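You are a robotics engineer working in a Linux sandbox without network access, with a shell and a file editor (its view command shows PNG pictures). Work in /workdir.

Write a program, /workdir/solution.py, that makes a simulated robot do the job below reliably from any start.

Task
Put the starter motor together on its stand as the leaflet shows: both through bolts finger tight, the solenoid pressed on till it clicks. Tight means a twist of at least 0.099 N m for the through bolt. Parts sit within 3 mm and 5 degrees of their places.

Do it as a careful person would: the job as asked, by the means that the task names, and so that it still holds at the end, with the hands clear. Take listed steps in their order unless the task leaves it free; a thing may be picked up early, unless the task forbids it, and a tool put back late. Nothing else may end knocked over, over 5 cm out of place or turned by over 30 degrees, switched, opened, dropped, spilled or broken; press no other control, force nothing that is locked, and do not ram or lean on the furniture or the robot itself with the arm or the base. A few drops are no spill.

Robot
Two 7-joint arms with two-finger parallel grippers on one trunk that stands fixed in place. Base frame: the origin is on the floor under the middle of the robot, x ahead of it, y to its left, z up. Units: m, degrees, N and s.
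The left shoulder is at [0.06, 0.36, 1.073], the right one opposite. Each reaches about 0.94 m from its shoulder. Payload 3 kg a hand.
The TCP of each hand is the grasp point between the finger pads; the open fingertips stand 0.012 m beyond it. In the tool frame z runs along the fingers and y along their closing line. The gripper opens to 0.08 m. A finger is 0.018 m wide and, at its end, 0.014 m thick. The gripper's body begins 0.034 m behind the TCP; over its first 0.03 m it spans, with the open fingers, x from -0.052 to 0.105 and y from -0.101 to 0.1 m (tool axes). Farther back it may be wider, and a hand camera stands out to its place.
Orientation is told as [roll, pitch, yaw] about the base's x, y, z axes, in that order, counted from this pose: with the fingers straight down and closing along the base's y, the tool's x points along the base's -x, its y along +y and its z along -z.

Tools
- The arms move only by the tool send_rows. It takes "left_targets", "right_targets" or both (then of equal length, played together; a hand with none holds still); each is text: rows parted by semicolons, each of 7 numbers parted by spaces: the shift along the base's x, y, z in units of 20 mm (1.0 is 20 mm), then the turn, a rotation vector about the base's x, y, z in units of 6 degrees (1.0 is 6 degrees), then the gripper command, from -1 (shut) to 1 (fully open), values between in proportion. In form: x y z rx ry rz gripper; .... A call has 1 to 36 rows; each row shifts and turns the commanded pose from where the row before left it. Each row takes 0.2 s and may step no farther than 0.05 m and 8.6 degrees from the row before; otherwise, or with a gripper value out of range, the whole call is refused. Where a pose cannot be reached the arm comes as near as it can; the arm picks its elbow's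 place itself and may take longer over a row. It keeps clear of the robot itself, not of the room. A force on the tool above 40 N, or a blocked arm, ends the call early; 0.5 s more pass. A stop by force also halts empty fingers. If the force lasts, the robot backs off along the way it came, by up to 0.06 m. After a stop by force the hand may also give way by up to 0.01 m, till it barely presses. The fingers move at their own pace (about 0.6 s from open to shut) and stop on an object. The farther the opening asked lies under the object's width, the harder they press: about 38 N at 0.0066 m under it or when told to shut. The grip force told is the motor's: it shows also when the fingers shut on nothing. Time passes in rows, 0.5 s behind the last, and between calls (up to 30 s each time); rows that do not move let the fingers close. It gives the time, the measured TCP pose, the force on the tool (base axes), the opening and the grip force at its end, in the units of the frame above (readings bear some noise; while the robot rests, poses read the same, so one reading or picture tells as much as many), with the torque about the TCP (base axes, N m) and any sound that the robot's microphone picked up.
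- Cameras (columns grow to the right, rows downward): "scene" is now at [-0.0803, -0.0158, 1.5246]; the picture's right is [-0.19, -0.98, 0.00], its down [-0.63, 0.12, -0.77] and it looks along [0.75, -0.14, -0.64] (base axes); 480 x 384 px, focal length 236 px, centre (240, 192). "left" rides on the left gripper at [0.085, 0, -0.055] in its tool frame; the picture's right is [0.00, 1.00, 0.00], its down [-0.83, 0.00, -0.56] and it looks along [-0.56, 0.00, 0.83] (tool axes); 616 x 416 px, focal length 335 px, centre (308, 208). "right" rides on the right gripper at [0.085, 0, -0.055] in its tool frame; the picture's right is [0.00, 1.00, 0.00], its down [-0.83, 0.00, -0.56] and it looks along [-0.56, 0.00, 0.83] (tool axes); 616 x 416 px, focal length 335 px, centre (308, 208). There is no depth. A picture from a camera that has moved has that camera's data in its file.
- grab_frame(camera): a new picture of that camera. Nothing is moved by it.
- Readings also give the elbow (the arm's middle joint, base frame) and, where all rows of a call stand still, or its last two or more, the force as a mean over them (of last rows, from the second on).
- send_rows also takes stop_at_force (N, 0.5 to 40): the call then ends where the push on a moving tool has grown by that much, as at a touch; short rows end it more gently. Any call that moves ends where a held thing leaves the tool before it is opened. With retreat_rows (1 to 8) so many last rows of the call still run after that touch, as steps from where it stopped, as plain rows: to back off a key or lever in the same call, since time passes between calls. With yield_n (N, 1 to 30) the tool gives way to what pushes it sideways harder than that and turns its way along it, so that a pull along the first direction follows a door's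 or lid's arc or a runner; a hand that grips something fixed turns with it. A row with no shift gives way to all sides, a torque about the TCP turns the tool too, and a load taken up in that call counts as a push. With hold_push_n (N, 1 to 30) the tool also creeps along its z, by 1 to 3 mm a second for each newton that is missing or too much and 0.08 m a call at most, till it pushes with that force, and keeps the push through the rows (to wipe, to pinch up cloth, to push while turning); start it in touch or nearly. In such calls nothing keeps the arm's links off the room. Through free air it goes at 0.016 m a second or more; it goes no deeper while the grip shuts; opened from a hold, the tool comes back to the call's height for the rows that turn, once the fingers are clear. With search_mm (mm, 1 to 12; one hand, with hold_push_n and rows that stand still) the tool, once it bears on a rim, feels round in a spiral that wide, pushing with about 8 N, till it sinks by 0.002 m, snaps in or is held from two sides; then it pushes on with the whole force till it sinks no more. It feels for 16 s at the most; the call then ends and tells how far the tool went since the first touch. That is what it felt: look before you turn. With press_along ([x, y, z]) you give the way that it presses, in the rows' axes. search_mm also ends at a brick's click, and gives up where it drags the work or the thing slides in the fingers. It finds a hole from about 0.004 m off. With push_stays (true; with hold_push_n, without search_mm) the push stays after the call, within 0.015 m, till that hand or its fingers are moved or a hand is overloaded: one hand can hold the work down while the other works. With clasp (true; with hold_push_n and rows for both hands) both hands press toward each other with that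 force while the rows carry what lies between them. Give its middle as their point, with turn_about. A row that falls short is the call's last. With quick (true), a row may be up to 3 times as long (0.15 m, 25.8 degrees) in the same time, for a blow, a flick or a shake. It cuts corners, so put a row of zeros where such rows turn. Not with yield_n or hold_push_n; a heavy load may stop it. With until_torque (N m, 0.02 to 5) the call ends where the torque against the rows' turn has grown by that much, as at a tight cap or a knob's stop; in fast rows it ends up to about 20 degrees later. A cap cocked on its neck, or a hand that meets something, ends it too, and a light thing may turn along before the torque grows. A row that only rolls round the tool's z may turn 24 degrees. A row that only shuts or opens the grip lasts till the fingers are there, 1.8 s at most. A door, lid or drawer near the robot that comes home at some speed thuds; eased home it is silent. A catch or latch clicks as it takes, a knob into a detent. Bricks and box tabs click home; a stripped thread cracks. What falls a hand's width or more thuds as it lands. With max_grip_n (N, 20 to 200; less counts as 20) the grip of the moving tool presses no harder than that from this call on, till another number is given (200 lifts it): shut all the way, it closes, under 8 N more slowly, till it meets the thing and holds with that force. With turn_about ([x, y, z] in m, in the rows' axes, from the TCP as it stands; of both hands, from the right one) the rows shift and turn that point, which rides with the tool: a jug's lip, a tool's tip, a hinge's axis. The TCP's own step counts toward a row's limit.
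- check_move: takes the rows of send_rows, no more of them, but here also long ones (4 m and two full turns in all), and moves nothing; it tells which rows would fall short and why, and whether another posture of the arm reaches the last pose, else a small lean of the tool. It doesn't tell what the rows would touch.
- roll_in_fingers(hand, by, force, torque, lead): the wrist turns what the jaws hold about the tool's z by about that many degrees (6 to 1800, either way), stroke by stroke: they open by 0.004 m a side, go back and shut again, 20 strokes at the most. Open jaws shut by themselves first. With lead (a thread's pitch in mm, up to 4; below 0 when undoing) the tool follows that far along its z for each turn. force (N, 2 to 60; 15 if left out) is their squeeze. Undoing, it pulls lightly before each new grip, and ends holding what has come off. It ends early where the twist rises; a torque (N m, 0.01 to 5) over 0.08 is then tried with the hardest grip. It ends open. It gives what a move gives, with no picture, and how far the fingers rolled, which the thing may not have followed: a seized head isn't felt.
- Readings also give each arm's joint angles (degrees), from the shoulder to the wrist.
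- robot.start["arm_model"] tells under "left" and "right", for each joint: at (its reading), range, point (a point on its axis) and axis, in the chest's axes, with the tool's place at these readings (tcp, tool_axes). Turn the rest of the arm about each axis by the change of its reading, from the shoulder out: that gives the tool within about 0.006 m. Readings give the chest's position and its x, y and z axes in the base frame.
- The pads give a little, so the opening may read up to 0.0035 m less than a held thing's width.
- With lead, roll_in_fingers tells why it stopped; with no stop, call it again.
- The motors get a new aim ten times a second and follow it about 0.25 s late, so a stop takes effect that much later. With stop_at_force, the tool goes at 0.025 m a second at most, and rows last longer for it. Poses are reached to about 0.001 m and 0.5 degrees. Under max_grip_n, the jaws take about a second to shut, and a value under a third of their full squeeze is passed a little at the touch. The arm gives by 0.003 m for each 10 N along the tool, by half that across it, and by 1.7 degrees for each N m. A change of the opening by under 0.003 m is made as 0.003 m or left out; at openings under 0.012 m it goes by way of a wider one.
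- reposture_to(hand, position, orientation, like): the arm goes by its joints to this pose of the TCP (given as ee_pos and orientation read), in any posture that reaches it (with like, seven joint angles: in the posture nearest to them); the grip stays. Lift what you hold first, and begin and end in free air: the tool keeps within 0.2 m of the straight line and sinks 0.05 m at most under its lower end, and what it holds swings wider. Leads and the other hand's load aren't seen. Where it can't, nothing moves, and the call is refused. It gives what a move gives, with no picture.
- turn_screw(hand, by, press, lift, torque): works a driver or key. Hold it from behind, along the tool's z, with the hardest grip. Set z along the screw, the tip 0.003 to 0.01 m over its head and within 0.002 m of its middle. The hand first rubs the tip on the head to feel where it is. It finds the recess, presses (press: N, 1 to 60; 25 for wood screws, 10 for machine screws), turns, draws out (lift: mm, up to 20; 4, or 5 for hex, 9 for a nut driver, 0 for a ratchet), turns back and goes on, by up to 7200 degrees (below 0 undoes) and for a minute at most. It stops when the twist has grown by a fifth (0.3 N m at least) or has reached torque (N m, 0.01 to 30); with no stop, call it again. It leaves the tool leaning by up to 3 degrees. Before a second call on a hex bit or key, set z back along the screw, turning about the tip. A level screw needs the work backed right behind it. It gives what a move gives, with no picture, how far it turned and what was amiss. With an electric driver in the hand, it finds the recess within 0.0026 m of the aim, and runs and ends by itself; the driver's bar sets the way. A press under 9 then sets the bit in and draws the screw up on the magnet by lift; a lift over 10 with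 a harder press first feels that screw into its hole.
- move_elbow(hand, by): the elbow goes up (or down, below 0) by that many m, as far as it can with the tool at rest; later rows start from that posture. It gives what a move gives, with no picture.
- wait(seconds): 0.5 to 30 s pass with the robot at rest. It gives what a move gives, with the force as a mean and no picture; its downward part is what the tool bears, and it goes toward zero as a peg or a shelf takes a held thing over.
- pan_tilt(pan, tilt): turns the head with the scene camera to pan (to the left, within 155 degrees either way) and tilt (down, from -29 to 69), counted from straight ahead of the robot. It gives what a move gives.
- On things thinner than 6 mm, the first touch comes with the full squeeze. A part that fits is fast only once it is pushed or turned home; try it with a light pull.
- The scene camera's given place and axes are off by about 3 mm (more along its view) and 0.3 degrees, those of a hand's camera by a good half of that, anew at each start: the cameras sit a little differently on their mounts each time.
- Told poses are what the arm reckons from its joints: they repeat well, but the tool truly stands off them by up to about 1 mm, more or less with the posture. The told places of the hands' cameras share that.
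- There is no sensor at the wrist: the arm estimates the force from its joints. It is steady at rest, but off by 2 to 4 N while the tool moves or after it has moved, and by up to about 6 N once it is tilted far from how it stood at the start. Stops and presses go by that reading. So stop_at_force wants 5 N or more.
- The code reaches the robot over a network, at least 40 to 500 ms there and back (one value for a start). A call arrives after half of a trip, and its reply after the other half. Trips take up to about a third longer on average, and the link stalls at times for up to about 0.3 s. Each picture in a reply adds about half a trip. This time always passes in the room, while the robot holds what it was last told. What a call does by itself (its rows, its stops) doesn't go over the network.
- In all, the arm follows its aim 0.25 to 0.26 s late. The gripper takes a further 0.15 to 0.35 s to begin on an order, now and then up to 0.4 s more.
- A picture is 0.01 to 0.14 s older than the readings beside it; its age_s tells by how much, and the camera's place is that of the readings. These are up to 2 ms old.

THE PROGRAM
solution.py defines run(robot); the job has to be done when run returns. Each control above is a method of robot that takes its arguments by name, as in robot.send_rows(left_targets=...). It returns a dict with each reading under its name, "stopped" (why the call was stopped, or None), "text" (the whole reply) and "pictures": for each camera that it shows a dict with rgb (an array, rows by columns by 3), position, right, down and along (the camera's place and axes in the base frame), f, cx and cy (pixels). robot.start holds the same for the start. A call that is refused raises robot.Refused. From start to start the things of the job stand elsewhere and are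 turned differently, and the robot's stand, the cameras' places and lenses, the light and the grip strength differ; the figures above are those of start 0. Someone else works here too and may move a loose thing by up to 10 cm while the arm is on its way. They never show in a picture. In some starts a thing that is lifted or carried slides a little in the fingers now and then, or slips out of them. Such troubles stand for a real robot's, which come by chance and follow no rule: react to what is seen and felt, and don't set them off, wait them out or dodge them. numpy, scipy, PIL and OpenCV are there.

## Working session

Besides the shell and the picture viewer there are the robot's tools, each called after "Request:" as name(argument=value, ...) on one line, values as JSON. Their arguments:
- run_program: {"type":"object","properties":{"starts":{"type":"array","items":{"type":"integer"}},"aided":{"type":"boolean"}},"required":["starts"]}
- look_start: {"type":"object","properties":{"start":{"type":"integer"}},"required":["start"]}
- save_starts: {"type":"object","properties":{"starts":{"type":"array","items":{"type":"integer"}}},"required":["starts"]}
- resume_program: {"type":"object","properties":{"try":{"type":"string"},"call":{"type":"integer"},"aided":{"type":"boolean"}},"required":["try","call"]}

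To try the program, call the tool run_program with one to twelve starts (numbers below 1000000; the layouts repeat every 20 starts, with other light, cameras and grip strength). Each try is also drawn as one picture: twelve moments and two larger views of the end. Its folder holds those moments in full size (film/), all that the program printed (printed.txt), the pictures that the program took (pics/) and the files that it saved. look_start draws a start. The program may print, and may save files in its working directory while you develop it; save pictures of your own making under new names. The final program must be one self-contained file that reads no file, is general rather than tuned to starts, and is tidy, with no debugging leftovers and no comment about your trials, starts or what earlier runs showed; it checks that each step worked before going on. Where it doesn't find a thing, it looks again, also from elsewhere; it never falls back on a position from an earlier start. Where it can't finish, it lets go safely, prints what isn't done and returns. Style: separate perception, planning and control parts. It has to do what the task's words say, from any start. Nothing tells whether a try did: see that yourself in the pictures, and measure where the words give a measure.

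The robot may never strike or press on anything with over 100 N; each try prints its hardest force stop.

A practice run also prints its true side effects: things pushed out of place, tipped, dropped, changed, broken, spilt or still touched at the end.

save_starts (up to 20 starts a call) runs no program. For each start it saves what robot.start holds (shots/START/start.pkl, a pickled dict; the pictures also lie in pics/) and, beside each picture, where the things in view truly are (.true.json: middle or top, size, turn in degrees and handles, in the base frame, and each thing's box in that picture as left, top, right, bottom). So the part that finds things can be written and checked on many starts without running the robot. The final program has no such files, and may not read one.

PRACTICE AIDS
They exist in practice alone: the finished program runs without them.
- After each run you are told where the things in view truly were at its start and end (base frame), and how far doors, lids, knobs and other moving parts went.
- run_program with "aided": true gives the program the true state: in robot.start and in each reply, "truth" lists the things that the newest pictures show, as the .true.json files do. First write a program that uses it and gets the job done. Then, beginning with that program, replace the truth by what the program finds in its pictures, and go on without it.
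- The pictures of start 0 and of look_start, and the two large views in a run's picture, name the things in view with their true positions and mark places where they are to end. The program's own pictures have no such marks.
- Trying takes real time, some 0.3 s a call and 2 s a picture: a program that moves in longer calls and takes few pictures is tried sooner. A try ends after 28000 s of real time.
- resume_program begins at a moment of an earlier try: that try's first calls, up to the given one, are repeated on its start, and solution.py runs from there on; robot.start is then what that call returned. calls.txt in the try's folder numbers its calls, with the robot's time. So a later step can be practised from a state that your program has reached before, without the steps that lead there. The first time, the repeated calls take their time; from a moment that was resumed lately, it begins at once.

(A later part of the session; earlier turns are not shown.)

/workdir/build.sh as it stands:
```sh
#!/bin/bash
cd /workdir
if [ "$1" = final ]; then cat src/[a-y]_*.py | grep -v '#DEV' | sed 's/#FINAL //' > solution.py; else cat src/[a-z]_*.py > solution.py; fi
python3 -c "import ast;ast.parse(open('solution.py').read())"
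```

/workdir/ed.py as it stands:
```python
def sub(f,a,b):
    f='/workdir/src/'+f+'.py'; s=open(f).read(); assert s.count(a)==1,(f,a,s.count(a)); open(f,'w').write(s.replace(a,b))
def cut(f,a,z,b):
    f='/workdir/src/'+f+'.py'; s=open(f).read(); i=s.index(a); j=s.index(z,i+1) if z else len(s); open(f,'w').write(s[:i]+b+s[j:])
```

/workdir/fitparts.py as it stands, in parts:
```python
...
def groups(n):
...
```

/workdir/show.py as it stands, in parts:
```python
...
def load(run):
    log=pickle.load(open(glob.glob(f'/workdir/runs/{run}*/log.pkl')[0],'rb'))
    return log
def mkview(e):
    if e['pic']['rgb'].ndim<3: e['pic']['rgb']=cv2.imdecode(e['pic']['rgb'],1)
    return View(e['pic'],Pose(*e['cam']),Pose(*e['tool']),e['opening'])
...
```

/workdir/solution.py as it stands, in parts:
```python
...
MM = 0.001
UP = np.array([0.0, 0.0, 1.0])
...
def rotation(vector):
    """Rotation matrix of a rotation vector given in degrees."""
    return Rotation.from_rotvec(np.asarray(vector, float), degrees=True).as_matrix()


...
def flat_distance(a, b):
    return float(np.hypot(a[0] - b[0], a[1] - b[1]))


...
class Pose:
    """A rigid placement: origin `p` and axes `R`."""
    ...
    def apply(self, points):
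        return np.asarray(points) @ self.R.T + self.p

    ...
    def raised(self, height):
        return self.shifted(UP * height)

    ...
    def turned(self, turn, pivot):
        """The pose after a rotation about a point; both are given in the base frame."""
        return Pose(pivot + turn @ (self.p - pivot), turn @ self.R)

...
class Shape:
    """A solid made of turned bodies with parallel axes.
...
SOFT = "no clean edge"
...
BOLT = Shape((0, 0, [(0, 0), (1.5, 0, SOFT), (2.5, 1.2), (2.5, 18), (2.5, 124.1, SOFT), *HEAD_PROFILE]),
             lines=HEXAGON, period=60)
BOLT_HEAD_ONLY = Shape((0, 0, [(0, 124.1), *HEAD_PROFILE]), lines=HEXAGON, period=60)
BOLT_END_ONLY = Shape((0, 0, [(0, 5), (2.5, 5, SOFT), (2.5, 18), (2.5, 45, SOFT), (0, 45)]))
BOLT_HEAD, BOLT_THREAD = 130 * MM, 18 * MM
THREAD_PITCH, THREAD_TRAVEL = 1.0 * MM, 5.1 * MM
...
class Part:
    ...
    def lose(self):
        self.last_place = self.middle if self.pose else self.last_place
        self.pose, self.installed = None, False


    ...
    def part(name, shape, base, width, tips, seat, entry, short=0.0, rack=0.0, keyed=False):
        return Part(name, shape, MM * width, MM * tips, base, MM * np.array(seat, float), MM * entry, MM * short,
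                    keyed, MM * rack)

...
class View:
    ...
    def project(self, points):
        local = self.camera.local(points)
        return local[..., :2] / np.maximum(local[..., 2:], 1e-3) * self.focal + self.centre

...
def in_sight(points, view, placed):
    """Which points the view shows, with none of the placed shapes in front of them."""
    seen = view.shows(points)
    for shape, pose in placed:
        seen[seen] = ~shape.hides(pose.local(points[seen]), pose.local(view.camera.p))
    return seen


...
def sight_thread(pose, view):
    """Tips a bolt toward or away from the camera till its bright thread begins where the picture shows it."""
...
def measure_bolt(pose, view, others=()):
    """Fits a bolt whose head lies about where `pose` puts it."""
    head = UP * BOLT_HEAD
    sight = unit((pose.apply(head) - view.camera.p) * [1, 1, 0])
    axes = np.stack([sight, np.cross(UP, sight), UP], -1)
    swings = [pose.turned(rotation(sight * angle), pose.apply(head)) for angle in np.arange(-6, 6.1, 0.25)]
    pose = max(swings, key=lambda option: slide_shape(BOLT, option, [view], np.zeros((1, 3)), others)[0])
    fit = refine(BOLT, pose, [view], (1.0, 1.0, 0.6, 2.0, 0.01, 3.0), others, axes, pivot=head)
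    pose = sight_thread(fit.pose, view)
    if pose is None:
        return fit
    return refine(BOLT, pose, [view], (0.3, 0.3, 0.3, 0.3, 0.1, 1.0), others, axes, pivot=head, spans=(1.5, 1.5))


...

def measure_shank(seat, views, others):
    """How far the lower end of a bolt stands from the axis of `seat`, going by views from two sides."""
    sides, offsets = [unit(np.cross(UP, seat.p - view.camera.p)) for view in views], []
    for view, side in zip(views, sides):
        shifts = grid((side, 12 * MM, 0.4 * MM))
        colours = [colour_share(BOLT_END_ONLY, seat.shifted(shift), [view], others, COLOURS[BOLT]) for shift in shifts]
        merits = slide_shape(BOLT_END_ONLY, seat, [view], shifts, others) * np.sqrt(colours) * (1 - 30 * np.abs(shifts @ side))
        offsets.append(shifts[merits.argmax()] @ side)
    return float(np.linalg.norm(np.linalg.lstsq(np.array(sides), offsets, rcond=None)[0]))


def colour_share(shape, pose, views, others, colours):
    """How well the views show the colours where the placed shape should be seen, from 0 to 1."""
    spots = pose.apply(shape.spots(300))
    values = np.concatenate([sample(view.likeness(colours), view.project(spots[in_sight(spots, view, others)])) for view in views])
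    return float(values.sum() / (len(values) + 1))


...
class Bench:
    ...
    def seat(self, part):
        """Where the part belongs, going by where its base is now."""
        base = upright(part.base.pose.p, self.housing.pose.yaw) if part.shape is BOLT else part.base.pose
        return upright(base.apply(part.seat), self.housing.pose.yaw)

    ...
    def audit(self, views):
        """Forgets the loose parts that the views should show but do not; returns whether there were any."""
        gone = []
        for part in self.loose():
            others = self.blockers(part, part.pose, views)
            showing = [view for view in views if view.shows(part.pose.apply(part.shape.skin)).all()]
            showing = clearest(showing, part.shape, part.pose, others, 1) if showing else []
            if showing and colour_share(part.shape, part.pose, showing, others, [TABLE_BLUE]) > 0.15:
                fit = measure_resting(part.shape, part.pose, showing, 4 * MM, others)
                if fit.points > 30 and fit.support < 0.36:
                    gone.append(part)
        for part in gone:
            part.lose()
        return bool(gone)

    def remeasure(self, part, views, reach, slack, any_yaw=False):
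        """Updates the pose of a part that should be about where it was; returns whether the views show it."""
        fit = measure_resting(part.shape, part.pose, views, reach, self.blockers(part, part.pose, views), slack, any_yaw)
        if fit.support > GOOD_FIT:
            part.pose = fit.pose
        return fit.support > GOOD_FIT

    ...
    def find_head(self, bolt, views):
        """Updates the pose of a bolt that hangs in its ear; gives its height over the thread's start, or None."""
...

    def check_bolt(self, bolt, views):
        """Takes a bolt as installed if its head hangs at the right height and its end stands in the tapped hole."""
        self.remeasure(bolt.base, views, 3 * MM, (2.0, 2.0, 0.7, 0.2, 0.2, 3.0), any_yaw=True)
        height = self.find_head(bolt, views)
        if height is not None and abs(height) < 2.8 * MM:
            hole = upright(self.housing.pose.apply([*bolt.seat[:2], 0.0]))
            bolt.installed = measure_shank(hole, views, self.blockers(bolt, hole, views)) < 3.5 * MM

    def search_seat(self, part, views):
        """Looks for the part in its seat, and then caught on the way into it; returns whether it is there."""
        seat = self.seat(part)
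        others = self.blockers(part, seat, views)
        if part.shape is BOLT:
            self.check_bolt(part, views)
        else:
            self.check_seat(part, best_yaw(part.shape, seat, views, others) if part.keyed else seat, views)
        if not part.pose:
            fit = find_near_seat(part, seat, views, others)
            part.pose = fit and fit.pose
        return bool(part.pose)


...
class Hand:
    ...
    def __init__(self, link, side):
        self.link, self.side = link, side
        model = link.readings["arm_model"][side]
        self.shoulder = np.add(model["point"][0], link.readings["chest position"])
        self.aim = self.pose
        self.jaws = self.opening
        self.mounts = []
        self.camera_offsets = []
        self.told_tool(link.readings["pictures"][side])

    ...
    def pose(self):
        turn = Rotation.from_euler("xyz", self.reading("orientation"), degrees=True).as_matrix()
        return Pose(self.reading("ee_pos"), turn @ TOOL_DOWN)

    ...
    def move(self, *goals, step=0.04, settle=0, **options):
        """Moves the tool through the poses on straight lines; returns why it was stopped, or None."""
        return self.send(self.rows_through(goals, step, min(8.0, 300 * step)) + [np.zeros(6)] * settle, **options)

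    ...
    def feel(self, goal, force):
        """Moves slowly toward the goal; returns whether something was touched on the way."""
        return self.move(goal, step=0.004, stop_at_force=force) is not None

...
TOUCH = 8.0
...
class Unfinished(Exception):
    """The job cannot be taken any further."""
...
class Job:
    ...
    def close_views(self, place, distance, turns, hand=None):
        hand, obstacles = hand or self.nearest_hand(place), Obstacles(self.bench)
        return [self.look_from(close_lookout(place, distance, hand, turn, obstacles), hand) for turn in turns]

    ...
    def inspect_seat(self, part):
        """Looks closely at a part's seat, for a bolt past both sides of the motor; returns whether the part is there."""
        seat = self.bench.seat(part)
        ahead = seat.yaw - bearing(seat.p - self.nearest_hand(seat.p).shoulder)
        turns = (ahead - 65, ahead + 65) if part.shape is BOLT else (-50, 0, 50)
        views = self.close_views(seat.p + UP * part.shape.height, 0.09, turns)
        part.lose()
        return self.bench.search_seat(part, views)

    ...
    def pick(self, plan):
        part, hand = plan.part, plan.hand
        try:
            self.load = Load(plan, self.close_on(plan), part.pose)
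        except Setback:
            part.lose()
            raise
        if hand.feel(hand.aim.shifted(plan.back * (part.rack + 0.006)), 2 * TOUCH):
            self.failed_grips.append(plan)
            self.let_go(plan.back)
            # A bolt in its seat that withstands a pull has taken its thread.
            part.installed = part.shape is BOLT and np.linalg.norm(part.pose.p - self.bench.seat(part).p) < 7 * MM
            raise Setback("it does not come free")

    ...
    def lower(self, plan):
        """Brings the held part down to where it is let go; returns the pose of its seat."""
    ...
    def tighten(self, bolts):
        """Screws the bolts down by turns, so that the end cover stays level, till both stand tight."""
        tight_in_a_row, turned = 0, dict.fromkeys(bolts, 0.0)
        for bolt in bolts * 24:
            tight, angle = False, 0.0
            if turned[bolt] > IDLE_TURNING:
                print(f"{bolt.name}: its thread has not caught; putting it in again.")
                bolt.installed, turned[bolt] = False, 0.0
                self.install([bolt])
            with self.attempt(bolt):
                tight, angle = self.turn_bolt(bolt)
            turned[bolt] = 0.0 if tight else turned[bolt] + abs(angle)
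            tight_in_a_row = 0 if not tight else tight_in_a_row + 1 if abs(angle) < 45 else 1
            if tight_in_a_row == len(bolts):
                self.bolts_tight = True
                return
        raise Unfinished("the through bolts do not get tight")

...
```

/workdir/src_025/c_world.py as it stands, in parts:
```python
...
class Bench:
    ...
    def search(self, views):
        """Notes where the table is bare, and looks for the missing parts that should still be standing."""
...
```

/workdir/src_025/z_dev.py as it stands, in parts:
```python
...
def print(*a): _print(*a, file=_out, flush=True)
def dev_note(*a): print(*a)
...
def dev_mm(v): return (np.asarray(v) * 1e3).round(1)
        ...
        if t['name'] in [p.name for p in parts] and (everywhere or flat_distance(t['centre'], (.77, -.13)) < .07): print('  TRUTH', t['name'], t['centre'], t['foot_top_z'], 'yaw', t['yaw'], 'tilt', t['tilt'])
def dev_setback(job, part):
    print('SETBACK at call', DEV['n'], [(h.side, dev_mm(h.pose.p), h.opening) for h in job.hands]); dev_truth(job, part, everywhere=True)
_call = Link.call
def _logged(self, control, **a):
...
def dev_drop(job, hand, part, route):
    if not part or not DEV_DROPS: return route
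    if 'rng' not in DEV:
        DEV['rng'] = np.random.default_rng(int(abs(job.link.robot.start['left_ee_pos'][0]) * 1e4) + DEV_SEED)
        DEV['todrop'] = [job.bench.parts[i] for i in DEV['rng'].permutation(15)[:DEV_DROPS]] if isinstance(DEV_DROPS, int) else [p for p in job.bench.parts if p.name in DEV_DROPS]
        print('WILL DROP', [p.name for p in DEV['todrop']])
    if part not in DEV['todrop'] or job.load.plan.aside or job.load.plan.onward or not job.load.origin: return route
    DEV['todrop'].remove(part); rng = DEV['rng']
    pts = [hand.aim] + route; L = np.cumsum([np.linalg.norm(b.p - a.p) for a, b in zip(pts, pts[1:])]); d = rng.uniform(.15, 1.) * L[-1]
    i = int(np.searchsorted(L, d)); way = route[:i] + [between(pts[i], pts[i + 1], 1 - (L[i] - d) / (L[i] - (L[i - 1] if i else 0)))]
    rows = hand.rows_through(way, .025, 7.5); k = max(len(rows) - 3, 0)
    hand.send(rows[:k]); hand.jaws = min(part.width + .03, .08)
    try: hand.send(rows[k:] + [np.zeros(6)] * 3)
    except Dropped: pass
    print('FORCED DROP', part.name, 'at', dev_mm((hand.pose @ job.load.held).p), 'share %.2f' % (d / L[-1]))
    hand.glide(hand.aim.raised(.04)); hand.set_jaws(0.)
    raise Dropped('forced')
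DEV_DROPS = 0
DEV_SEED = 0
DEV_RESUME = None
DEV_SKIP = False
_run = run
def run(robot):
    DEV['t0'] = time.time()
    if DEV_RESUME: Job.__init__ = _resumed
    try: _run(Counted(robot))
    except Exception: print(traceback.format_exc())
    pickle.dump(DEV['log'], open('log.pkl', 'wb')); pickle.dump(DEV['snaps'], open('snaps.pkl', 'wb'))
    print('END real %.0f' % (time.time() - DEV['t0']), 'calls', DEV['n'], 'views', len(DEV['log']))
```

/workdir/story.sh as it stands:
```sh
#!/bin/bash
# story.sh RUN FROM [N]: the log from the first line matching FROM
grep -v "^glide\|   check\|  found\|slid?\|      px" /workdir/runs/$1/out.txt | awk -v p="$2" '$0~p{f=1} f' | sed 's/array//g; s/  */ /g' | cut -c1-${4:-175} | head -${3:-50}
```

```bash
cd /workdir; ./story.sh 026_start66 "===== through bolt" 150 150 | grep -v "^ fit.* held\|^ fit.* base\|UNTWIST\|SNAP\|SETBACK" | head -100
```

```text
===== through bolt 822.1
plan through bolt tilt 3 right pick [ 853.2 -359.1 883.7] [ 0.06 0. -1. ] swing -0 w 13.0 place [ 730.1 -119.1 966.9] [ 0. 0. -1.] swing -20 cost 17 r
 fit 130 hover through bolt moved [ 0.4 -0.3 0.2] [ 0.2 0.4 -6.4] sup 0.71/133 at [ 860.8 -359.5 745. ] yaw 0.0
grip [-0.5 0.2 0.3] 13.0 0.0122 34.9 [ 0.6 -0.1 1.1]
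down False [-0.1 -0.2 0.7] [ 0.5 -0.8 -0.5] 0.0122
 TRUTH through bolt [0.729, -0.119, 0.896] [0.828, 0.963] yaw -90.0 tilt 0
 fit 134 yaw end cover moved [-0.6 -0. 0. ] [-0. 0.1 -0.9] sup 0.74/908 at [ 770.4 -118.7 923.5] yaw -0.7
 fit 133 head colour 0.89 through bolt moved [-0.2 -0.7 0.5] [-0.1 -0.1 -0.1] sup 0.77/186 at [ 729.2 -119.2 828.1] yaw -0.1
 shank 0.4 0.54
 shank 1.2 0.38
 TRUTH through bolt [0.729, -0.119, 0.896] [0.828, 0.963] yaw -91.0 tilt 0
===== through bolt 866.1
plan through bolt tilt 2 right pick [ 865.6 -413.9 885.9] [ 0.17 -0.03 -0.98] swing -4 w 13.0 place [ 811.4 -118.6 968.5] [ 0.2 0.05 -0.98] swing -3 c
 fit 136 hover through bolt moved [ 0.2 -0.7 0.1] [ 0.2 0.4 -0.8] sup 0.78/155 at [ 860. -414.1 745.5] yaw -1.1
grip [-0.7 -0.4 0.2] 13.0 0.0122 35.1 [ 0.9 -1.5 1.7]
down False [-1.4 -1.3 1.5] [-2.4 -2.3 1.7] 0.0122
 TRUTH through bolt [0.812, -0.119, 0.896] [0.828, 0.963] yaw -76.0 tilt 0
 fit 140 yaw end cover moved [ 0.9 -0.2 0.2] [ 0.2 -0.1 1.6] sup 0.70/1022 at [ 771.2 -118.8 923.7] yaw 0.9
 fit 139 head colour 0.95 through bolt moved [-0.6 -1.1 0.7] [ 0. 0. 14.6] sup 0.83/187 at [ 811.5 -118.8 828.3] yaw 14.6
 shank 0.8 0.7
 shank 5.2 0.44
 TRUTH through bolt [0.73, -0.12, 0.896] [0.828, 0.963] yaw -90.0 tilt 0
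 TRUTH through bolt [0.812, -0.119, 0.896] [0.828, 0.963] yaw -76.0 tilt 0
through bolt: it is not in its seat; trying again.
 TRUTH through bolt [0.73, -0.12, 0.896] [0.828, 0.963] yaw -90.0 tilt 0
 TRUTH through bolt [0.812, -0.119, 0.896] [0.828, 0.963] yaw -76.0 tilt 0
===== through bolt 913.1
plan through bolt tilt 0 right pick [ 811.6 -118.9 969. ] [ 0.21 0. -0.98] swing -18 w 13.0 place [ 812.2 -118.6 968.7] [ 0.2 0.05 -0.98] swing -3 cos
 fit 142 hover through bolt moved [-0.3 -0.3 -0.1] [-0. -1.2 0.3] sup 0.79/86 at [ 814. -119.2 828.3] yaw 15.0
grip [-0.5 0. -0.4] 13.0 0.0132 35.2 [ 2. -1.5 0.1]
down False [-1.2 -0.7 0.8] [-4.4 -4.9 3.3] 0.0122
 TRUTH through bolt [0.812, -0.119, 0.896] [0.828, 0.963] yaw -76.0 tilt 0
 fit 146 yaw end cover moved [0.1 0.6 0.2] [ 0.1 -0. 0.4] sup 0.67/1024 at [ 771.1 -118.3 923.9] yaw 1.1
 fit 145 head colour 0.95 through bolt moved [-0.5 -1.3 0.6] [ 0. -0. 14.9] sup 0.81/187 at [ 811.5 -118.2 828.4] yaw 14.9
 shank 1.2 0.68
 shank 3.2 0.54
 TRUTH through bolt [0.73, -0.12, 0.896] [0.828, 0.963] yaw -90.0 tilt 0
 TRUTH through bolt [0.812, -0.119, 0.896] [0.828, 0.963] yaw -75.0 tilt 0
through bolt: it is not in its seat; trying again.
 TRUTH through bolt [0.73, -0.12, 0.896] [0.828, 0.963] yaw -90.0 tilt 0
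 TRUTH through bolt [0.812, -0.119, 0.896] [0.828, 0.963] yaw -75.0 tilt 0
===== through bolt 956.7
plan through bolt tilt 0 right pick [ 811.5 -118.3 969. ] [ 0.21 0.03 -0.98] swing -10 w 13.0 place [ 812.1 -118.2 968.9] [ 0.2 0.05 -0.98] swing -3 c
 fit 148 hover through bolt moved [-0.2 -0.7 0. ] [ 0.3 -3.9 -1. ] sup 0.66/86 at [ 820.1 -118.3 828.7] yaw 13.9
grip [ 0.1 -0.3 0.4] 13.0 0.0119 34.7 [ 1. -2.2 1. ]
through bolt: it does not come free; trying again.
 TRUTH through bolt [0.812, -0.119, 0.896] [0.828, 0.963] yaw -81.0 tilt 0
===== through bolt 978.2
plan through bolt tilt 4 right pick [ 810.5 -119.1 969.9] [ 0.43 0.05 -0.9 ] swing -10 w 13.0 place [ 812.1 -118.2 969.8] [ 0.37 0.05 -0.93] swing -10
 fit 150 hover through bolt moved [ 0. -0.1 -0.1] [ 3.2 -12.9 -4.7] sup 0.66/88 at [ 849.2 -113.3 834.1] yaw 9.1
grip [-0.5 -0.2 0.3] 13.0 0.0122 35.3 [-0.2 -4.1 0.3]
through bolt: it does not come free; trying again.
 TRUTH through bolt [0.812, -0.12, 0.896] [0.828, 0.963] yaw -82.0 tilt 0
===== through bolt 998.6
plan through bolt tilt 17 right pick [ 808.3 -119.6 968.4] [ 0.48 0.04 -0.87] swing -18 w 13.0 place [ 812.1 -118.2 968.9] [ 0.2 0.05 -0.98] swing -3 
 fit 152 hover through bolt moved [-1.1 -0.1 -0. ] [-0. -0. -1.2] sup 0.59/91 at [ 848.3 -114.2 834.1] yaw 7.8
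grip [ 0. -0.7 0.6] 13.0 0.0122 35.7 [ 0.3 -0.9 1.3]
through bolt: it does not come free; trying again.
 TRUTH through bolt [0.729, -0.12, 0.896] [0.828, 0.963] yaw -90.0 tilt 0
 TRUTH through bolt [0.811, -0.12, 0.896] [0.828, 0.963] yaw -89.0 tilt 0
===== through bolt 1017.3
plan through bolt tilt 17 right pick [ 807. -119.6 968.9] [ 0.54 0.15 -0.83] swing 5 w 13.0 place [ 812.1 -118.2 969.4] [ 0.29 0.04 -0.96] swing -10 c
 fit 154 hover through bolt moved [-0.6 -0.5 -0. ] [ 0. 0. -1.2] sup 0.44/92 at [ 847.8 -115.5 834. ] yaw 6.6
grip [-0.1 -0.3 -0.3] 13.0 0.0135 34.3 [ 0.9 -1.8 1.7]
through bolt: it does not come free; trying again.
 TRUTH through bolt [0.729, -0.121, 0.896] [0.828, 0.963] yaw -90.0 tilt 0
 TRUTH through bolt [0.812, -0.122, 0.898] [0.83, 0.966] yaw -68.0 tilt 3
===== through bolt 1036.1
plan through bolt tilt 17 right pick [ 806.6 -120.5 971.3] [ 0.06 0.14 -0.99] swing -40 w 12.8 place [ 602. -128.8 879.1] [ 0. 0. -1.] swing 7 cost 14
 fit 156 hover through bolt moved [-0.1 0.4 0. ] [-0. -0. -0.5] sup 0.52/77 at [ 847.7 -115.5 834.1] yaw 6.0
grip [0.2 0.6 0.4] 12.8 0.0122 35.0 [ 0.8 -1. 2.7]
put down [1.2 1. 1.5] [ 0.9 -0.1 0.2]
 TEXT ['heard: thud']
 fit 157 close 0.29 tilt 79 through bolt moved [0. 0. 0.] [0. 0. 0.] sup 0.47/534 at [ 603.3 -138.7 736.7] yaw 132.2
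===== through bolt 1078.7
 likely through bolt [([611.7, -71.9, 745.2]), ([531.3, 127.3, 781.4]), ([530.4, 183.7, 770.4]), ([530.2, 184.2, 791.8]), ([607.6, -99.7, 740.5]), ([5
 fit 166 close 0.58 tilt 87 through bolt moved [0. 0. 0.] [0. 0. 0.] sup 0.78/634 at [ 603.8 -139.1 741. ] yaw 82.8
plan through bolt tilt 87 right pick [615.3 -38.3 756.8] [-0.04 -0.34 -0.94] swing 53 w 5.0 place [630. 0. 939.9] [ 0.08 0.79 -0.61] swing 62 cost 169
plan through bolt tilt 87 left pick [625.1 19.5 975.6] [ 0.08 -0.79 -0.61] swing -63 w 13.0 place [ 812.1 -118.2 970.3] [ 0.49 -0.37 -0.79] swing -5 c
 fit 170 hover through bolt moved [ 0. -0. 0.1] [ 0. 0. -0.1] sup 0.63/333 at [ 603.6 -139.1 741. ] yaw 82.7
grip [ 0.7 -0.4 -0.4] 5.0 0.0043 34.7 [ 2.3 -1. 1.4]
 fit 171 meeting through bolt moved [ 1.3 1.3 -0.2] [-6.9 0.9 1.6] sup 0.77/436 at [643.6 -29.1 844. ] yaw 91.6
 fit 172 meeting through bolt moved [ 1.3 1.3 -0.2] [-6.9 0.9 1.6] sup 0.77/436 at [643.6 -29.1 844. ] yaw 91.6
grip [-0.6 -0.1 -0.9] 13.0 0.0122 34.7 [0.6 0.7 0.4]
down True [ -0.4 1.6 118.2] [ 0.4 -0.9 1. ] 0.0122
 TRUTH through bolt [0.813, -0.117, 1.014] [0.946, 1.082] yaw 53.0 tilt 0
down True [ 0.4 0.5 117.8] [-0.8 0.1 1.7] 0.0122
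 TRUTH through bolt [0.814, -0.118, 1.013] [0.946, 1.081] yaw 53.0 tilt 1
down True [ -0.3 0.6 118.1] [ 0.3 -0.1 2.4] 0.0122
 TRUTH through bolt [0.813, -0.118, 1.014] [0.946, 1.081] yaw 52.0 tilt 1
down True [ -1.3 -0.2 116.4] [0.5 0.7 0.4] 0.0122
 TRUTH through bolt [0.811, -0.118, 1.012] [0.945, 1.08] yaw 52.0 tilt 0
down True [-0.6 -1.8 0.1] [-0.2 -1.2 1.2] 0.0122
 TRUTH through bolt [0.811, -0.119, 0.896] [0.828, 0.963] yaw 52.0 tilt 0
 fit 182 yaw end cover moved [-0.3 -0.8 -0.1] [-0.1 -0. 0.1] sup 0.70/1019 at [ 770.8 -119.1 923.7] yaw 1.2
 fit 181 head colour 0.95 through bolt moved [-0.6 -0.9 0.6] [ 0. -0.1 19.6] sup 0.79/187 at [ 811.3 -118.7 828.3] yaw 19.6
 shank 0.8 0.63
 shank 0.4 0.53
 TRUTH through bolt [0.729, -0.12, 0.896] [0.828, 0.963] yaw -90.0 tilt 0
 TRUTH through bolt [0.811, -0.119, 0.896] [0.828, 0.963] yaw 52.0 tilt 0
```

```bash
cd /workdir; python3 - <<'E'
import glob,re
for f in sorted(glob.glob('runs/02[3-6]_*/out.txt')):
    L=open(f).read().split('\n'); o=[]
    for i,l in enumerate(L):
        m=re.search(r'fit (\d+) head colour (\S+) through bolt moved \[(.*?)\].*sup (\S+)/.* at \[\s*(\S+)',l)
        if m and i and 'yaw end cover' in L[i-1]:
            sh=[x.split()[1:] for x in L[i+1:i+3] if x.strip().startswith('shank')]
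            T=[re.search(r'\[(\S+), .*\] \[(\S+),.*tilt (\d+)',x).groups() for x in L[i+1:i+6] if 'TRUTH through' in x]
            T=[t for t in T if abs(float(t[0])*1e3-float(m[5]))<15][:1]
            o.append('v%s %s h%.1f %s T%s'%(m[1],'N' if float(m[5])<770 else 'F',float(m[3].split()[2]),'/'.join(s[0] for s in sh),T and T[0][1][2:]+'t'+T[0][2]))
    print(f[5:-8],' | '.join(o))
E
cat show.py | head -40
```

```text
023_start1 v123 N h0.4 1.6/-1.6 T828t1 | v136 F h0.6 0.8/3.2 T828t0 | v177 F h0.6 0.8/5.2 T[] | v218 F h0.6 0.8/3.6 T[] | v259 F h0.6 0.4/0.8 T[]
023_start10 v182 N h0.3 0.0/0.4 T828t0 | v195 F h0.6 -0.4/0.4 T828t0
023_start12 v104 N h0.6 0.4/0.4 T828t0 | v112 F h0.5 0.8/-0.4 T828t0
023_start13 v124 F h0.7 0.0/4.0 T828t0 | v185 N h0.3 0.4/1.6 T828t0 | v226 F h0.7 0.8/0.0 T[]
023_start5 v99 F h0.6 1.6/-2.8 T828t0 | v107 N h0.5 2.0/-2.8 T828t1
023_start8 v135 N h0.6 0.0/2.0 T828t0 | v143 F h0.6 0.8/1.2 T828t0
024_start11 
024_start15 
024_start16 v134 N h0.4 0.0/-0.4 T828t0 | v140 F h0.6 0.4/-0.4 T828t0
024_start2 v247 F h-7.3  T[] | v249 F h-1.9  T[] | v293 N h-4.9  T[] | v356 N h-4.0  T[]
024_start4 v138 N h0.2 -0.4/1.2 T828t0 | v144 F h0.6 -0.8/1.6 T828t0
024_start6 v164 N h-7.2  T[] | v170 F h0.6 1.2/0.0 T828t0 | v209 N h-7.2  T[]
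024_start7 
024_start9 v142 N h0.0 1.2/1.2 T828t1 | v161 F h0.6 0.8/1.2 T828t1
026_start110 v91 N h0.5 0.0/0.8 T828t0 | v97 F h0.7 0.8/0.0 T828t0
026_start111 v82 N h0.6 -0.4/0.0 T828t0 | v88 F h0.7 -0.4/0.0 T828t0
026_start112 v112 F h0.6 0.0/0.4 T828t0 | v120 N h0.5 0.4/0.0 T828t0
026_start113 v100 N h0.4 0.0/-0.4 T828t0 | v108 F h0.8 0.4/-0.4 T828t0
026_start114 v85 N h0.3 -0.4/-0.4 T828t0 | v93 F h0.5 0.4/0.8 T828t0
026_start115 v101 N h0.6 2.0/-2.0 T828t1 | v107 F h0.6 1.2/2.8 T828t0
026_start116 v89 N h0.3 -0.8/0.8 T828t0 | v105 F h0.6 0.0/1.2 T828t1
026_start117 v91 N h0.5 0.0/0.8 T828t0 | v98 F h0.7 2.0/0.8 T828t1
026_start118 v105 N h0.2 0.8/-0.8 T828t1 | v112 F h0.6 0.8/-1.6 T828t1
026_start119 v90 N h0.2 0.4/0.0 T828t0 | v97 F h0.7 0.0/0.4 T828t0
026_start65 v87 N h0.5 -0.4/0.0 T828t0 | v95 F h0.7 0.4/-0.8 T828t0
026_start66 v133 N h0.5 0.4/1.2 T828t0 | v139 F h0.7 0.8/5.2 T828t0 | v145 F h0.6 1.2/3.2 T828t0 | v181 F h0.6 0.8/0.4 T828t0
exec(open('/workdir/dev.py').read())
SH={p.name:p.shape for p in [leaflet()[0]]+leaflet()[1]}
def load(run):
    log=pickle.load(open(glob.glob(f'/workdir/runs/{run}*/log.pkl')[0],'rb'))
    return log
def mkview(e):
    if e['pic']['rgb'].ndim<3: e['pic']['rgb']=cv2.imdecode(e['pic']['rgb'],1)
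    return View(e['pic'],Pose(*e['cam']),Pose(*e['tool']),e['opening'])
def draw(e,scale=1.3,fits=True):
    v=mkview(e); im=cv2.resize((255*(v.rgb/255)**0.8).astype('u1')[...,::-1].copy(),None,fx=scale,fy=scale,interpolation=cv2.INTER_CUBIC)
    for f in e['fits'] if fits else ():
        P,_=visible_edges(SH[f['name']],Pose(*f['pose']),v,(),spacing=5)
        for u in (v.project(P)+.5)*scale-.5: cv2.circle(im,tuple((u*16).astype(int).tolist()),12,(0,255,0),-1,cv2.LINE_AA,4)
    return im[::-1,::-1].copy()
if __name__=='__main__':
    log=load(sys.argv[1]); ids=[int(a) for a in sys.argv[2].split(',')]; sc=float(sys.argv[3]) if len(sys.argv)>3 else 1.2
    w=int(sys.argv[4]) if len(sys.argv)>4 else 616
    ims=[draw(log[i],sc,'-n' not in sys.argv) for i in ids]; ims=[a[:,int((616-w)/2*sc):int((616-w)/2*sc)+int(w*sc)] for a in ims]
    mont(ims,'v/a.png',None,1,min(len(ids),max(1,int(1600/(w*sc)))),[str(i) for i in ids])
```

```bash
cd /workdir; for d in runs/025_* runs/026_*; do echo -n "${d:5}: "; tail -10 $d/calls.txt | awk 'NR>1{printf "%.1f%s ", $2-t, ($4=="send_rows"?"":substr($4,1,1))} {t=$2} END{print ""}'; done; for r in 023_start12 023_start5 023_start10; do grep -E "^rolled|head colour" runs/$r/out.txt | sed 's/array//g; s/  */ /g' | awk '/head colour/{split($0,a,"]"); n=split(a[1],b," "); h=b[n]} /^rolled/{printf "h%s %d>%s%s | ", h, $2, $NF, ($0~/rose/?"T":"")} END{print ""}'; done
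```

```text
025_start60: 2.0 2.5 2.0 3.3 2.3 2.0 1.5 4.7 2.1r 
025_start61: 1.6 2.0 2.4 1.9 3.2 2.7 2.0 1.5 4.6 
025_start62: 1.3 1.8 2.2 1.7 3.0 2.0 1.8 1.2 4.4 
025_start63: 1.5 2.0 2.3 1.9 3.1 2.1 1.9 1.6 4.5 
025_start64: 2.0 2.0 2.5 2.6 3.3 2.9 2.1 1.7 4.5 
025_start65: 1.5 1.8 2.3 1.8 3.0 2.4 1.9 1.3 4.5 
025_start66: 1.2 1.6 2.1 1.7 2.9 2.0 1.8 1.3 4.4 
025_start67: 1.8 2.2 1.7 3.0 2.3 1.8 1.4 4.6 1.9r 
025_start68: 1.4 1.8 2.2 1.7 3.0 2.4 1.8 1.2 4.4 
025_start69: 1.4 1.7 2.3 1.8 3.0 2.2 1.8 1.7 4.5 
026_start110: 1.8 2.3 1.9 3.1 1.7 2.0 1.4 4.6 2.1r 
026_start111: 1.9 2.5 1.9 3.3 2.4 2.0 1.5 4.7 2.1r 
026_start112: 1.7 2.2 1.7 3.1 2.0 1.9 1.4 4.4 2.0r 
026_start113: 1.3 1.8 2.2 1.6 3.0 2.3 1.8 1.1 4.6 
026_start114: 1.5 1.9 2.3 2.0 2.6 1.3 1.9 1.5 4.6 
026_start115: 1.9 2.5 1.9 3.3 2.3 2.1 1.5 4.6 2.2r 
026_start116: 2.2 2.7 2.2 3.4 2.7 2.4 1.7 5.0 2.4r 
026_start117: 1.3 1.8 2.2 1.8 3.0 2.0 1.8 1.5 4.5 
026_start118: 1.7 1.6 2.3 1.7 3.1 2.1 1.9 1.2 4.7 
026_start119: 1.3 1.7 2.2 1.7 2.9 2.0 1.8 1.1 4.6 
026_start65: 1.5 1.6 2.3 1.8 2.2 1.6 1.9 1.5 4.4 
026_start66: 1.2 1.6 2.1 1.7 2.9 2.0 1.8 1.1 4.4 
h0.2 900>900.0} | h1.2 900>900.0} | h-2.2 834>835.0} | h-1.4 900>900.0} | h-3.4 411>412.0} | h-3.5 344>344.0} | h-4.2 180>180.0} | h-4.4 180>64.0}T | h-5.4 180>91.0}T | h-4.3 180>22.0}T | 
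h0.3 900>900.0} | h1.9 900>900.0} | h-2.1 856>857.0} | h1. 900>900.0} | h-3.8 261>261.0} | h-1.8 900>396.0}T | h-4.1 180>140.0}T | h-4.2 180>2.0}T | 
h0.6 900>900.0} | h0.3 900>900.0} | h-1.8 900>900.0} | h-2.7 664>664.0} | h-4.7 180>180.0} | h-3.8 250>250.0} | h-5.4 180>180.0} | h-5.1 180>180.0} | h-5.7 180>37.0}T | h-5.1 180>140.0} | h-5.5 180>42.0}T | h-5.6 180>12.0}T | 
```

```bash
cd /workdir; python3 - <<'E'
from ed import *
cut('c_perception','def measure_shank','def colour_share','')
sub('b_shapes','BOLT_END_ONLY = Shape((0, 0, [(0, 5), (2.5, 5, SOFT), (2.5, 18), (2.5, 45, SOFT), (0, 45)]))\n','')
cut('c_world','    def check_bolt','    def search_seat','''    def check_bolt(self, bolt, views):
        """Takes a bolt as installed if the height of its head shows that its end stands in the tapped hole.

        On the rim of the hole it would stand 3 mm higher, and beside the hole it would hang 5 mm lower.
        """
        self.remeasure(bolt.base, views, 3 * MM, (2.0, 2.0, 0.7, 0.2, 0.2, 3.0), any_yaw=True)
        height = self.find_head(bolt, views)
        bolt.installed = height is not None and abs(height) < 2 * MM

''')
sub('c_perception','''    pose = sight_thread(fit.pose, view)
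    if pose is None:''','''    pose = sight_thread(fit.pose, view) if in_sight(fit.pose.apply([UP * BOLT_THREAD]), view, others)[0] else None
    if pose is None:''')
cut('f_job','''        """Looks closely at a part's seat''','''        part.lose()
        return self.bench.search_seat''','''        """Looks closely at a part's seat from three sides; returns whether the part is there."""
        views = self.close_views(self.bench.seat(part).p + UP * part.shape.height, 0.09, (-50, 0, 50))
''')
sub('f_job','''            part.installed = part.shape is BOLT and np.linalg.norm(part.pose.p - self.bench.seat(part).p) < 7 * MM
''','''            part.installed = part.shape is BOLT and flat_distance(plan.pick.p, self.bench.seat(part).p) < 5 * MM
''')
sub('f_job','for bolt in bolts * 24:','for bolt in bolts * 40:')
sub('e_control','''        self.aim = self.pose

    def roll''','''        self.aim = self.pose
        dev_note("pressed", self.force)  #DEV

    def roll''')
E
grep -n "sight_thread\|BOLT_END" src/*; grep -h "held through bolt" runs/026*/out.txt | sed 's/array//g; s/  */ /g' | head -5
cat > t17.py <<'E'
exec(open('show.py').read().split("if __name__")[0])
import collections
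n=collections.Counter()
for f in sorted(glob.glob('runs/026_*/log.pkl')):
    for i,e in enumerate(pickle.load(open(f,'rb'))):
        for t in e['fits']:
            if t['name']=='through bolt' and t['tag'] in('held','hover'):
                v=mkview(e); p=Pose(*t['pose'])
                n[t['tag'],bool(in_sight(p.apply([UP*BOLT_THREAD]),v,())[0])]+=1
print(n)
E
./build.sh; python3 t17.py; cp solution_025.py solution.py
```

```text
src/b_tparts.py:46:BOLT_END_ONLY = Shape((0, 0, [(0, 5), (2.5, 5, SOFT), (2.5, 18), (2.5, 45, SOFT), (0, 45)]))
src/c_perception.py:281:def sight_thread(pose, view):
src/c_perception.py:305:    pose = sight_thread(fit.pose, view)
 fit 88 held through bolt moved [-0.7 -0.2 0.3] [-0.4 -0.1 0.2] sup 0.80/178 at [ 730. -121.8 969.8] yaw 0.1
 fit 89 held through bolt moved [-0.2 0. 0.3] [-0. -0.2 0.2] sup 0.78/178 at [ 730.4 -121. 953.4] yaw 0.2
 fit 90 held through bolt moved [ 0.7 0. -0.7] [0. 0.5 0.4] sup 0.83/178 at [ 729.3 -120.7 952.6] yaw 0.7
 fit 95 held through bolt moved [-0.6 -1. 1.2] [ 0.5 -0.8 0.2] sup 0.82/178 at [ 810.9 -119.6 969.8] yaw 15.2
 fit 96 held through bolt moved [ 0.2 0.1 -0.3] [-0. 0.2 0.1] sup 0.77/177 at [ 811.8 -120. 952.5] yaw 15.3
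Counter({('held', True): 74, ('hover', True): 33, ('held', False): 4})Traceback (most recent call last):
  File "<stdin>", line 3, in <module>
  File "/workdir/ed.py", line 2, in sub
    f='/workdir/src/'+f+'.py'; s=open(f).read(); assert s.count(a)==1,(f,a,s.count(a)); open(f,'w').write(s.replace(a,b))
                                                        ^^^^^^^^^^^^^
AssertionError: ('/workdir/src/b_shapes.py', 'BOLT_END_ONLY = Shape((0, 0, [(0, 5), (2.5, 5, SOFT), (2.5, 18), (2.5, 45, SOFT), (0, 45)]))\n', 0)
```

```bash
cd /workdir; python3 - <<'E'
from ed import *
sub('b_tparts','BOLT_END_ONLY = Shape((0, 0, [(0, 5), (2.5, 5, SOFT), (2.5, 18), (2.5, 45, SOFT), (0, 45)]))\n','')
cut('c_world','    def check_bolt','    def search_seat','''    def check_bolt(self, bolt, views):
        """Takes a bolt as installed if the height of its head shows that its end stands in the tapped hole.

        On the rim of the hole it would stand 3 mm higher, and beside the hole it would hang 5 mm lower.
        """
        self.remeasure(bolt.base, views, 3 * MM, (2.0, 2.0, 0.7, 0.2, 0.2, 3.0), any_yaw=True)
        height = self.find_head(bolt, views)
        bolt.installed = height is not None and abs(height) < 2 * MM

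''')
sub('c_perception','''    pose = sight_thread(fit.pose, view)
    if pose is None:''','''    pose = sight_thread(fit.pose, view) if in_sight(fit.pose.apply([UP * BOLT_THREAD]), view, others)[0] else None
    if pose is None:''')
cut('f_job','''        """Looks closely at a part's seat''','''        part.lose()
        return self.bench.search_seat''','''        """Looks closely at a part's seat from three sides; returns whether the part is there."""
        views = self.close_views(self.bench.seat(part).p + UP * part.shape.height, 0.09, (-50, 0, 50))
''')
sub('f_job','''            part.installed = part.shape is BOLT and np.linalg.norm(part.pose.p - self.bench.seat(part).p) < 7 * MM
''','''            part.installed = part.shape is BOLT and flat_distance(plan.pick.p, self.bench.seat(part).p) < 5 * MM
''')
sub('f_job','for bolt in bolts * 24:','for bolt in bolts * 40:')
sub('e_control','''        self.aim = self.pose

    def roll''','''        self.aim = self.pose
        dev_note("pressed", self.force)  #DEV

    def roll''')
E
grep -n "measure_shank\|BOLT_END" src/*
cat > t17.py <<'E'
exec(open('show.py').read().split("if __name__")[0])
for f in sorted(glob.glob('runs/026_*/log.pkl')):
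    for i,e in enumerate(pickle.load(open(f,'rb'))):
        for t in e['fits']:
            if t['name']=='through bolt' and t['tag'] in('held',):
                v=mkview(e); p=Pose(*t['pose'])
                if not in_sight(p.apply([UP*BOLT_THREAD]),v,())[0]: print(f,i,e['side'],v.project(p.apply([UP*BOLT_THREAD])),v.tool.R[:,2].round(2),t['support'],p.tilt)
E
./build.sh; python3 t17.py; cp solution_025.py solution.py; ./story.sh 026_start66 "meeting through" 40 170 | grep "held\|base"
```

```text
runs/026_start66/log.pkl 173 left [[307.92809682 -25.60605099]] [ 0.49 -0.38 -0.78] 0.6820526123046875 5.9055481480165835
runs/026_start66/log.pkl 174 left [[307.65815523 -27.71511803]] [ 0.55 -0.42 -0.72] 0.7161208987236023 0.0
runs/026_start66/log.pkl 175 left [[307.52023274 -23.7466532 ]] [ 0.54 -0.43 -0.72] 0.6853111386299133 0.0
runs/026_start66/log.pkl 176 left [[307.5787494  -25.48237362]] [ 0.54 -0.43 -0.72] 0.7255652546882629 0.0
 fit 173 held through bolt moved [-5. 3.4 -0.5] [ 3.5 4.9 -0.3] sup 0.68/256 at [ 802.7 -110.8 969.9] yaw 142.0
 fit 173 base end cover moved [-4.1 -4.1 0. ] [0. 0. 0.] sup 0.00/0 at [ 767. -122.4 923.9] yaw 1.1
 fit 174 held through bolt moved [-0.6 0.4 -0.1] [-0.1 0. 0.7] sup 0.72/261 at [ 811.3 -116.6 952.9] yaw 143.0
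 fit 175 held through bolt moved [ 1.1 -0.9 0.1] [-0. 0. -0.1] sup 0.69/254 at [ 813. -117.4 953. ] yaw 141.9
 fit 176 held through bolt moved [-0.5 0.4 -0. ] [-0. 0. 0.1] sup 0.73/257 at [ 811.7 -116.2 952.7] yaw 142.0
 fit 185 held solenoid plunger moved [0. 0.2 0.7] [-0.4 -0. 0. ] sup 0.64/172 at [ 771.1 -176.6 856.5] yaw 67.3
 fit 185 base nose housing moved [0. 0.3 0.7] [-0. -0.1 0.6] sup 0.80/842 at [ 770.2 -119.2 827.6] yaw 0.7
 fit 186 held solenoid plunger moved [0. 0.2 0. ] [-0.1 -0.1 -0. ] sup 0.62/171 at [ 770.7 -176.6 836.6] yaw 67.3
```

```bash
cd /workdir; python3 - <<'E'
import glob,re,numpy as np
for f in sorted(glob.glob('runs/02[2-6]_*/out.txt')):
    L=open(f).read().split('\n')
    for i,l in enumerate(L):
        if 'slipped out' in l and 'trying' in l:
            pl=[x for x in L[:i] if x.startswith('plan ')][-1]
            side='left' if ' left ' in pl else 'right'
            pick=np.array(re.search(r'pick \[(.*?)\]',pl)[1].split(),float); place=np.array(re.search(r'place \[(.*?)\]',pl)[1].split(),float)
            h=np.array(re.search(side+r"', array\(\[(.*?)\]",L[i+1])[1].split(','),float)
            T=[re.search(r'\[.*',x)[0] for x in L[i+2:i+5] if 'TRUTH' in x]
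            print(f[5:-8],l.split(':')[0],'hand-pick',(h-pick).round(0),'share %.2f'%(np.linalg.norm((h-pick)[:2])/np.linalg.norm((place-pick)[:2])),T[-1:] )
E
```

```text
022_start10 pinion drive hand-pick [ 68. -60.  42.] share 0.35 ['[0.625, 0.008, 0.763] [0.74, 0.786] yaw -78.0 tilt 0']
022_start10 planet carrier hand-pick [  6. -21. 101.] share 0.10 ['[0.86, 0.06, 0.79] [0.745, 0.836] yaw -90.0 tilt 0']
022_start8 planet carrier hand-pick [-6. -8. 13.] share 0.05 ['[0.862, 0.062, 0.791] [0.744, 0.839] yaw -101.0 tilt 5']
022_start8 gear cover hand-pick [  5. -36.  34.] share 0.11 ['[0.736, 0.178, 0.749] [0.74, 0.759] yaw -85.0 tilt 0']
023_start1 field yoke hand-pick [ 8. 22. 73.] share 0.13 ['[0.691, -0.294, 0.774] [0.74, 0.808] yaw -117.0 tilt 0']
023_start10 field yoke hand-pick [-1.  8. 88.] share 0.05 ['[0.763, -0.271, 0.774] [0.74, 0.808] yaw -83.0 tilt 0']
023_start13 gear cover hand-pick [   6. -313.  115.] share 1.00 ['[0.769, -0.121, 0.856] [0.846, 0.866] yaw -118.0 tilt 0']
023_start13 through bolt hand-pick [-1. -1. 22.] share 0.01 ['[0.863, -0.415, 0.812] [0.745, 0.88] yaw -90.0 tilt 3']
023_start8 armature hand-pick [-1. -2. 36.] share 0.01 ['[0.86, 0.14, 0.798] [0.745, 0.851] yaw -103.0 tilt 0']
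023_start8 brush holder hand-pick [ -2. -17. 123.] share 0.09 ['[0.763, 0.073, 0.748] [0.74, 0.756] yaw -63.0 tilt 0']
024_start16 planet gear hand-pick [   3. -119.   58.] share 0.49 ['[0.702, -0.228, 0.746] [0.74, 0.753] yaw -146.0 tilt 0']
024_start2 planet gear hand-pick [  3. -76.  22.] share 0.32 ['[0.648, -0.218, 0.748] [0.737, 0.76] yaw -24.0 tilt 90']
024_start2 planet gear hand-pick [-19. 133.  19.] share 0.69 ['[0.618, -0.137, 0.746] [0.74, 0.753] yaw -93.0 tilt 0']
024_start9 gear cover hand-pick [  2. -10.  19.] share 0.03 ['[0.717, 0.162, 0.749] [0.74, 0.759] yaw -80.0 tilt 0']
026_start112 ring gear hand-pick [ 21. -37.  29.] share 0.12 ['[0.606, 0.166, 0.752] [0.74, 0.765] yaw -89.0 tilt 0']
026_start118 through bolt hand-pick [-1.  0. 22.] share 0.00 ['[0.863, -0.415, 0.812] [0.745, 0.88] yaw -90.0 tilt 3']
026_start66 ring gear hand-pick [  68. -193.   88.] share 0.63 ['[0.718, 0.008, 0.752] [0.74, 0.765] yaw -60.0 tilt 0']
026_start66 field yoke hand-pick [ 16.  46. 115.] share 0.29 ['[0.71, -0.254, 0.776] [0.742, 0.81] yaw -105.0 tilt 0']
026_start66 brush holder hand-pick [-1. -3. 33.] share 0.02 ['[0.747, 0.054, 0.748] [0.74, 0.756] yaw -110.0 tilt 0']
026_start66 brush holder hand-pick [  0.  -0. 103.] share 0.00 ['[0.747, 0.057, 0.748] [0.74, 0.756] yaw -105.0 tilt 0']
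```

```bash
cd /workdir; python3 - <<'E'
from ed import *
sub('z_dev',"""if isinstance(DEV_DROPS, int) else [p for p in job.bench.parts if p.name in DEV_DROPS]""","""if isinstance(DEV_DROPS, int) else [p for p in job.bench.parts if p.name in DEV_DROPS]
        if DEV_PICK: DEV['todrop'] = [DEV['todrop'][i] for i in DEV['rng'].permutation(len(DEV['todrop']))[:DEV_PICK]]""")
sub('z_dev','d = rng.uniform(.15, 1.) * L[-1]','d = rng.uniform(*DEV_SHARE) * L[-1]')
sub('z_dev','DEV_DROPS = 0\n','''DEV_DROPS = 0
DEV_PICK = 0
DEV_SHARE = (.15, 1.)
DEV_MISS = False
DEV_CAP = 4200
_feel_in = Job.feel_in
def _missing(job, goal):
    part, hand = job.load.plan.part, job.load.plan.hand
    if not DEV_MISS or part.shape is not BOLT or 'missed' in DEV or (sum(p.installed for p in job.bench.parts if p.shape is BOLT) != int(abs(job.link.robot.start['left_ee_pos'][1]) * 1e4) % 2): return _feel_in(job, goal)
    DEV['missed'] = True
    if hand.feel(goal.raised(.009), TOUCH): return False
    ear = part.base.pose.apply([part.seat[0], 0, .015]); k = int(abs(job.link.robot.start['left_ee_pos'][2]) * 1e4) % 4
    turn = rotation([(3.6, -3.6, 5.6, -5.6)[k], 0, 0])
    hand.move(goal.raised(.009).turned(turn, ear), step=.002); t = hand.feel(goal.turned(turn, ear), TOUCH)
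    print('FORCED MISS', k, t, dev_mm(hand.pose.p - goal.p)); return True
Job.feel_in = _missing
''')
sub('z_dev',"""def dev_setback(job, part):
""","""def dev_setback(job, part):
    if time.time() - DEV['t0'] > DEV_CAP: raise Unfinished('dev time cap')
""")
E
./build.sh; cat >> solution.py <<'E'
DEV_SKIP = True
DEV_DROPS = ['planet carrier', 'armature', 'through bolt', 'solenoid plunger']
DEV_PICK = 2
DEV_SHARE = (.06, .4)
DEV_MISS = True
E
python3 -c "exec(open('/workdir/solution.py').read())"
```

```text
(no output)
```

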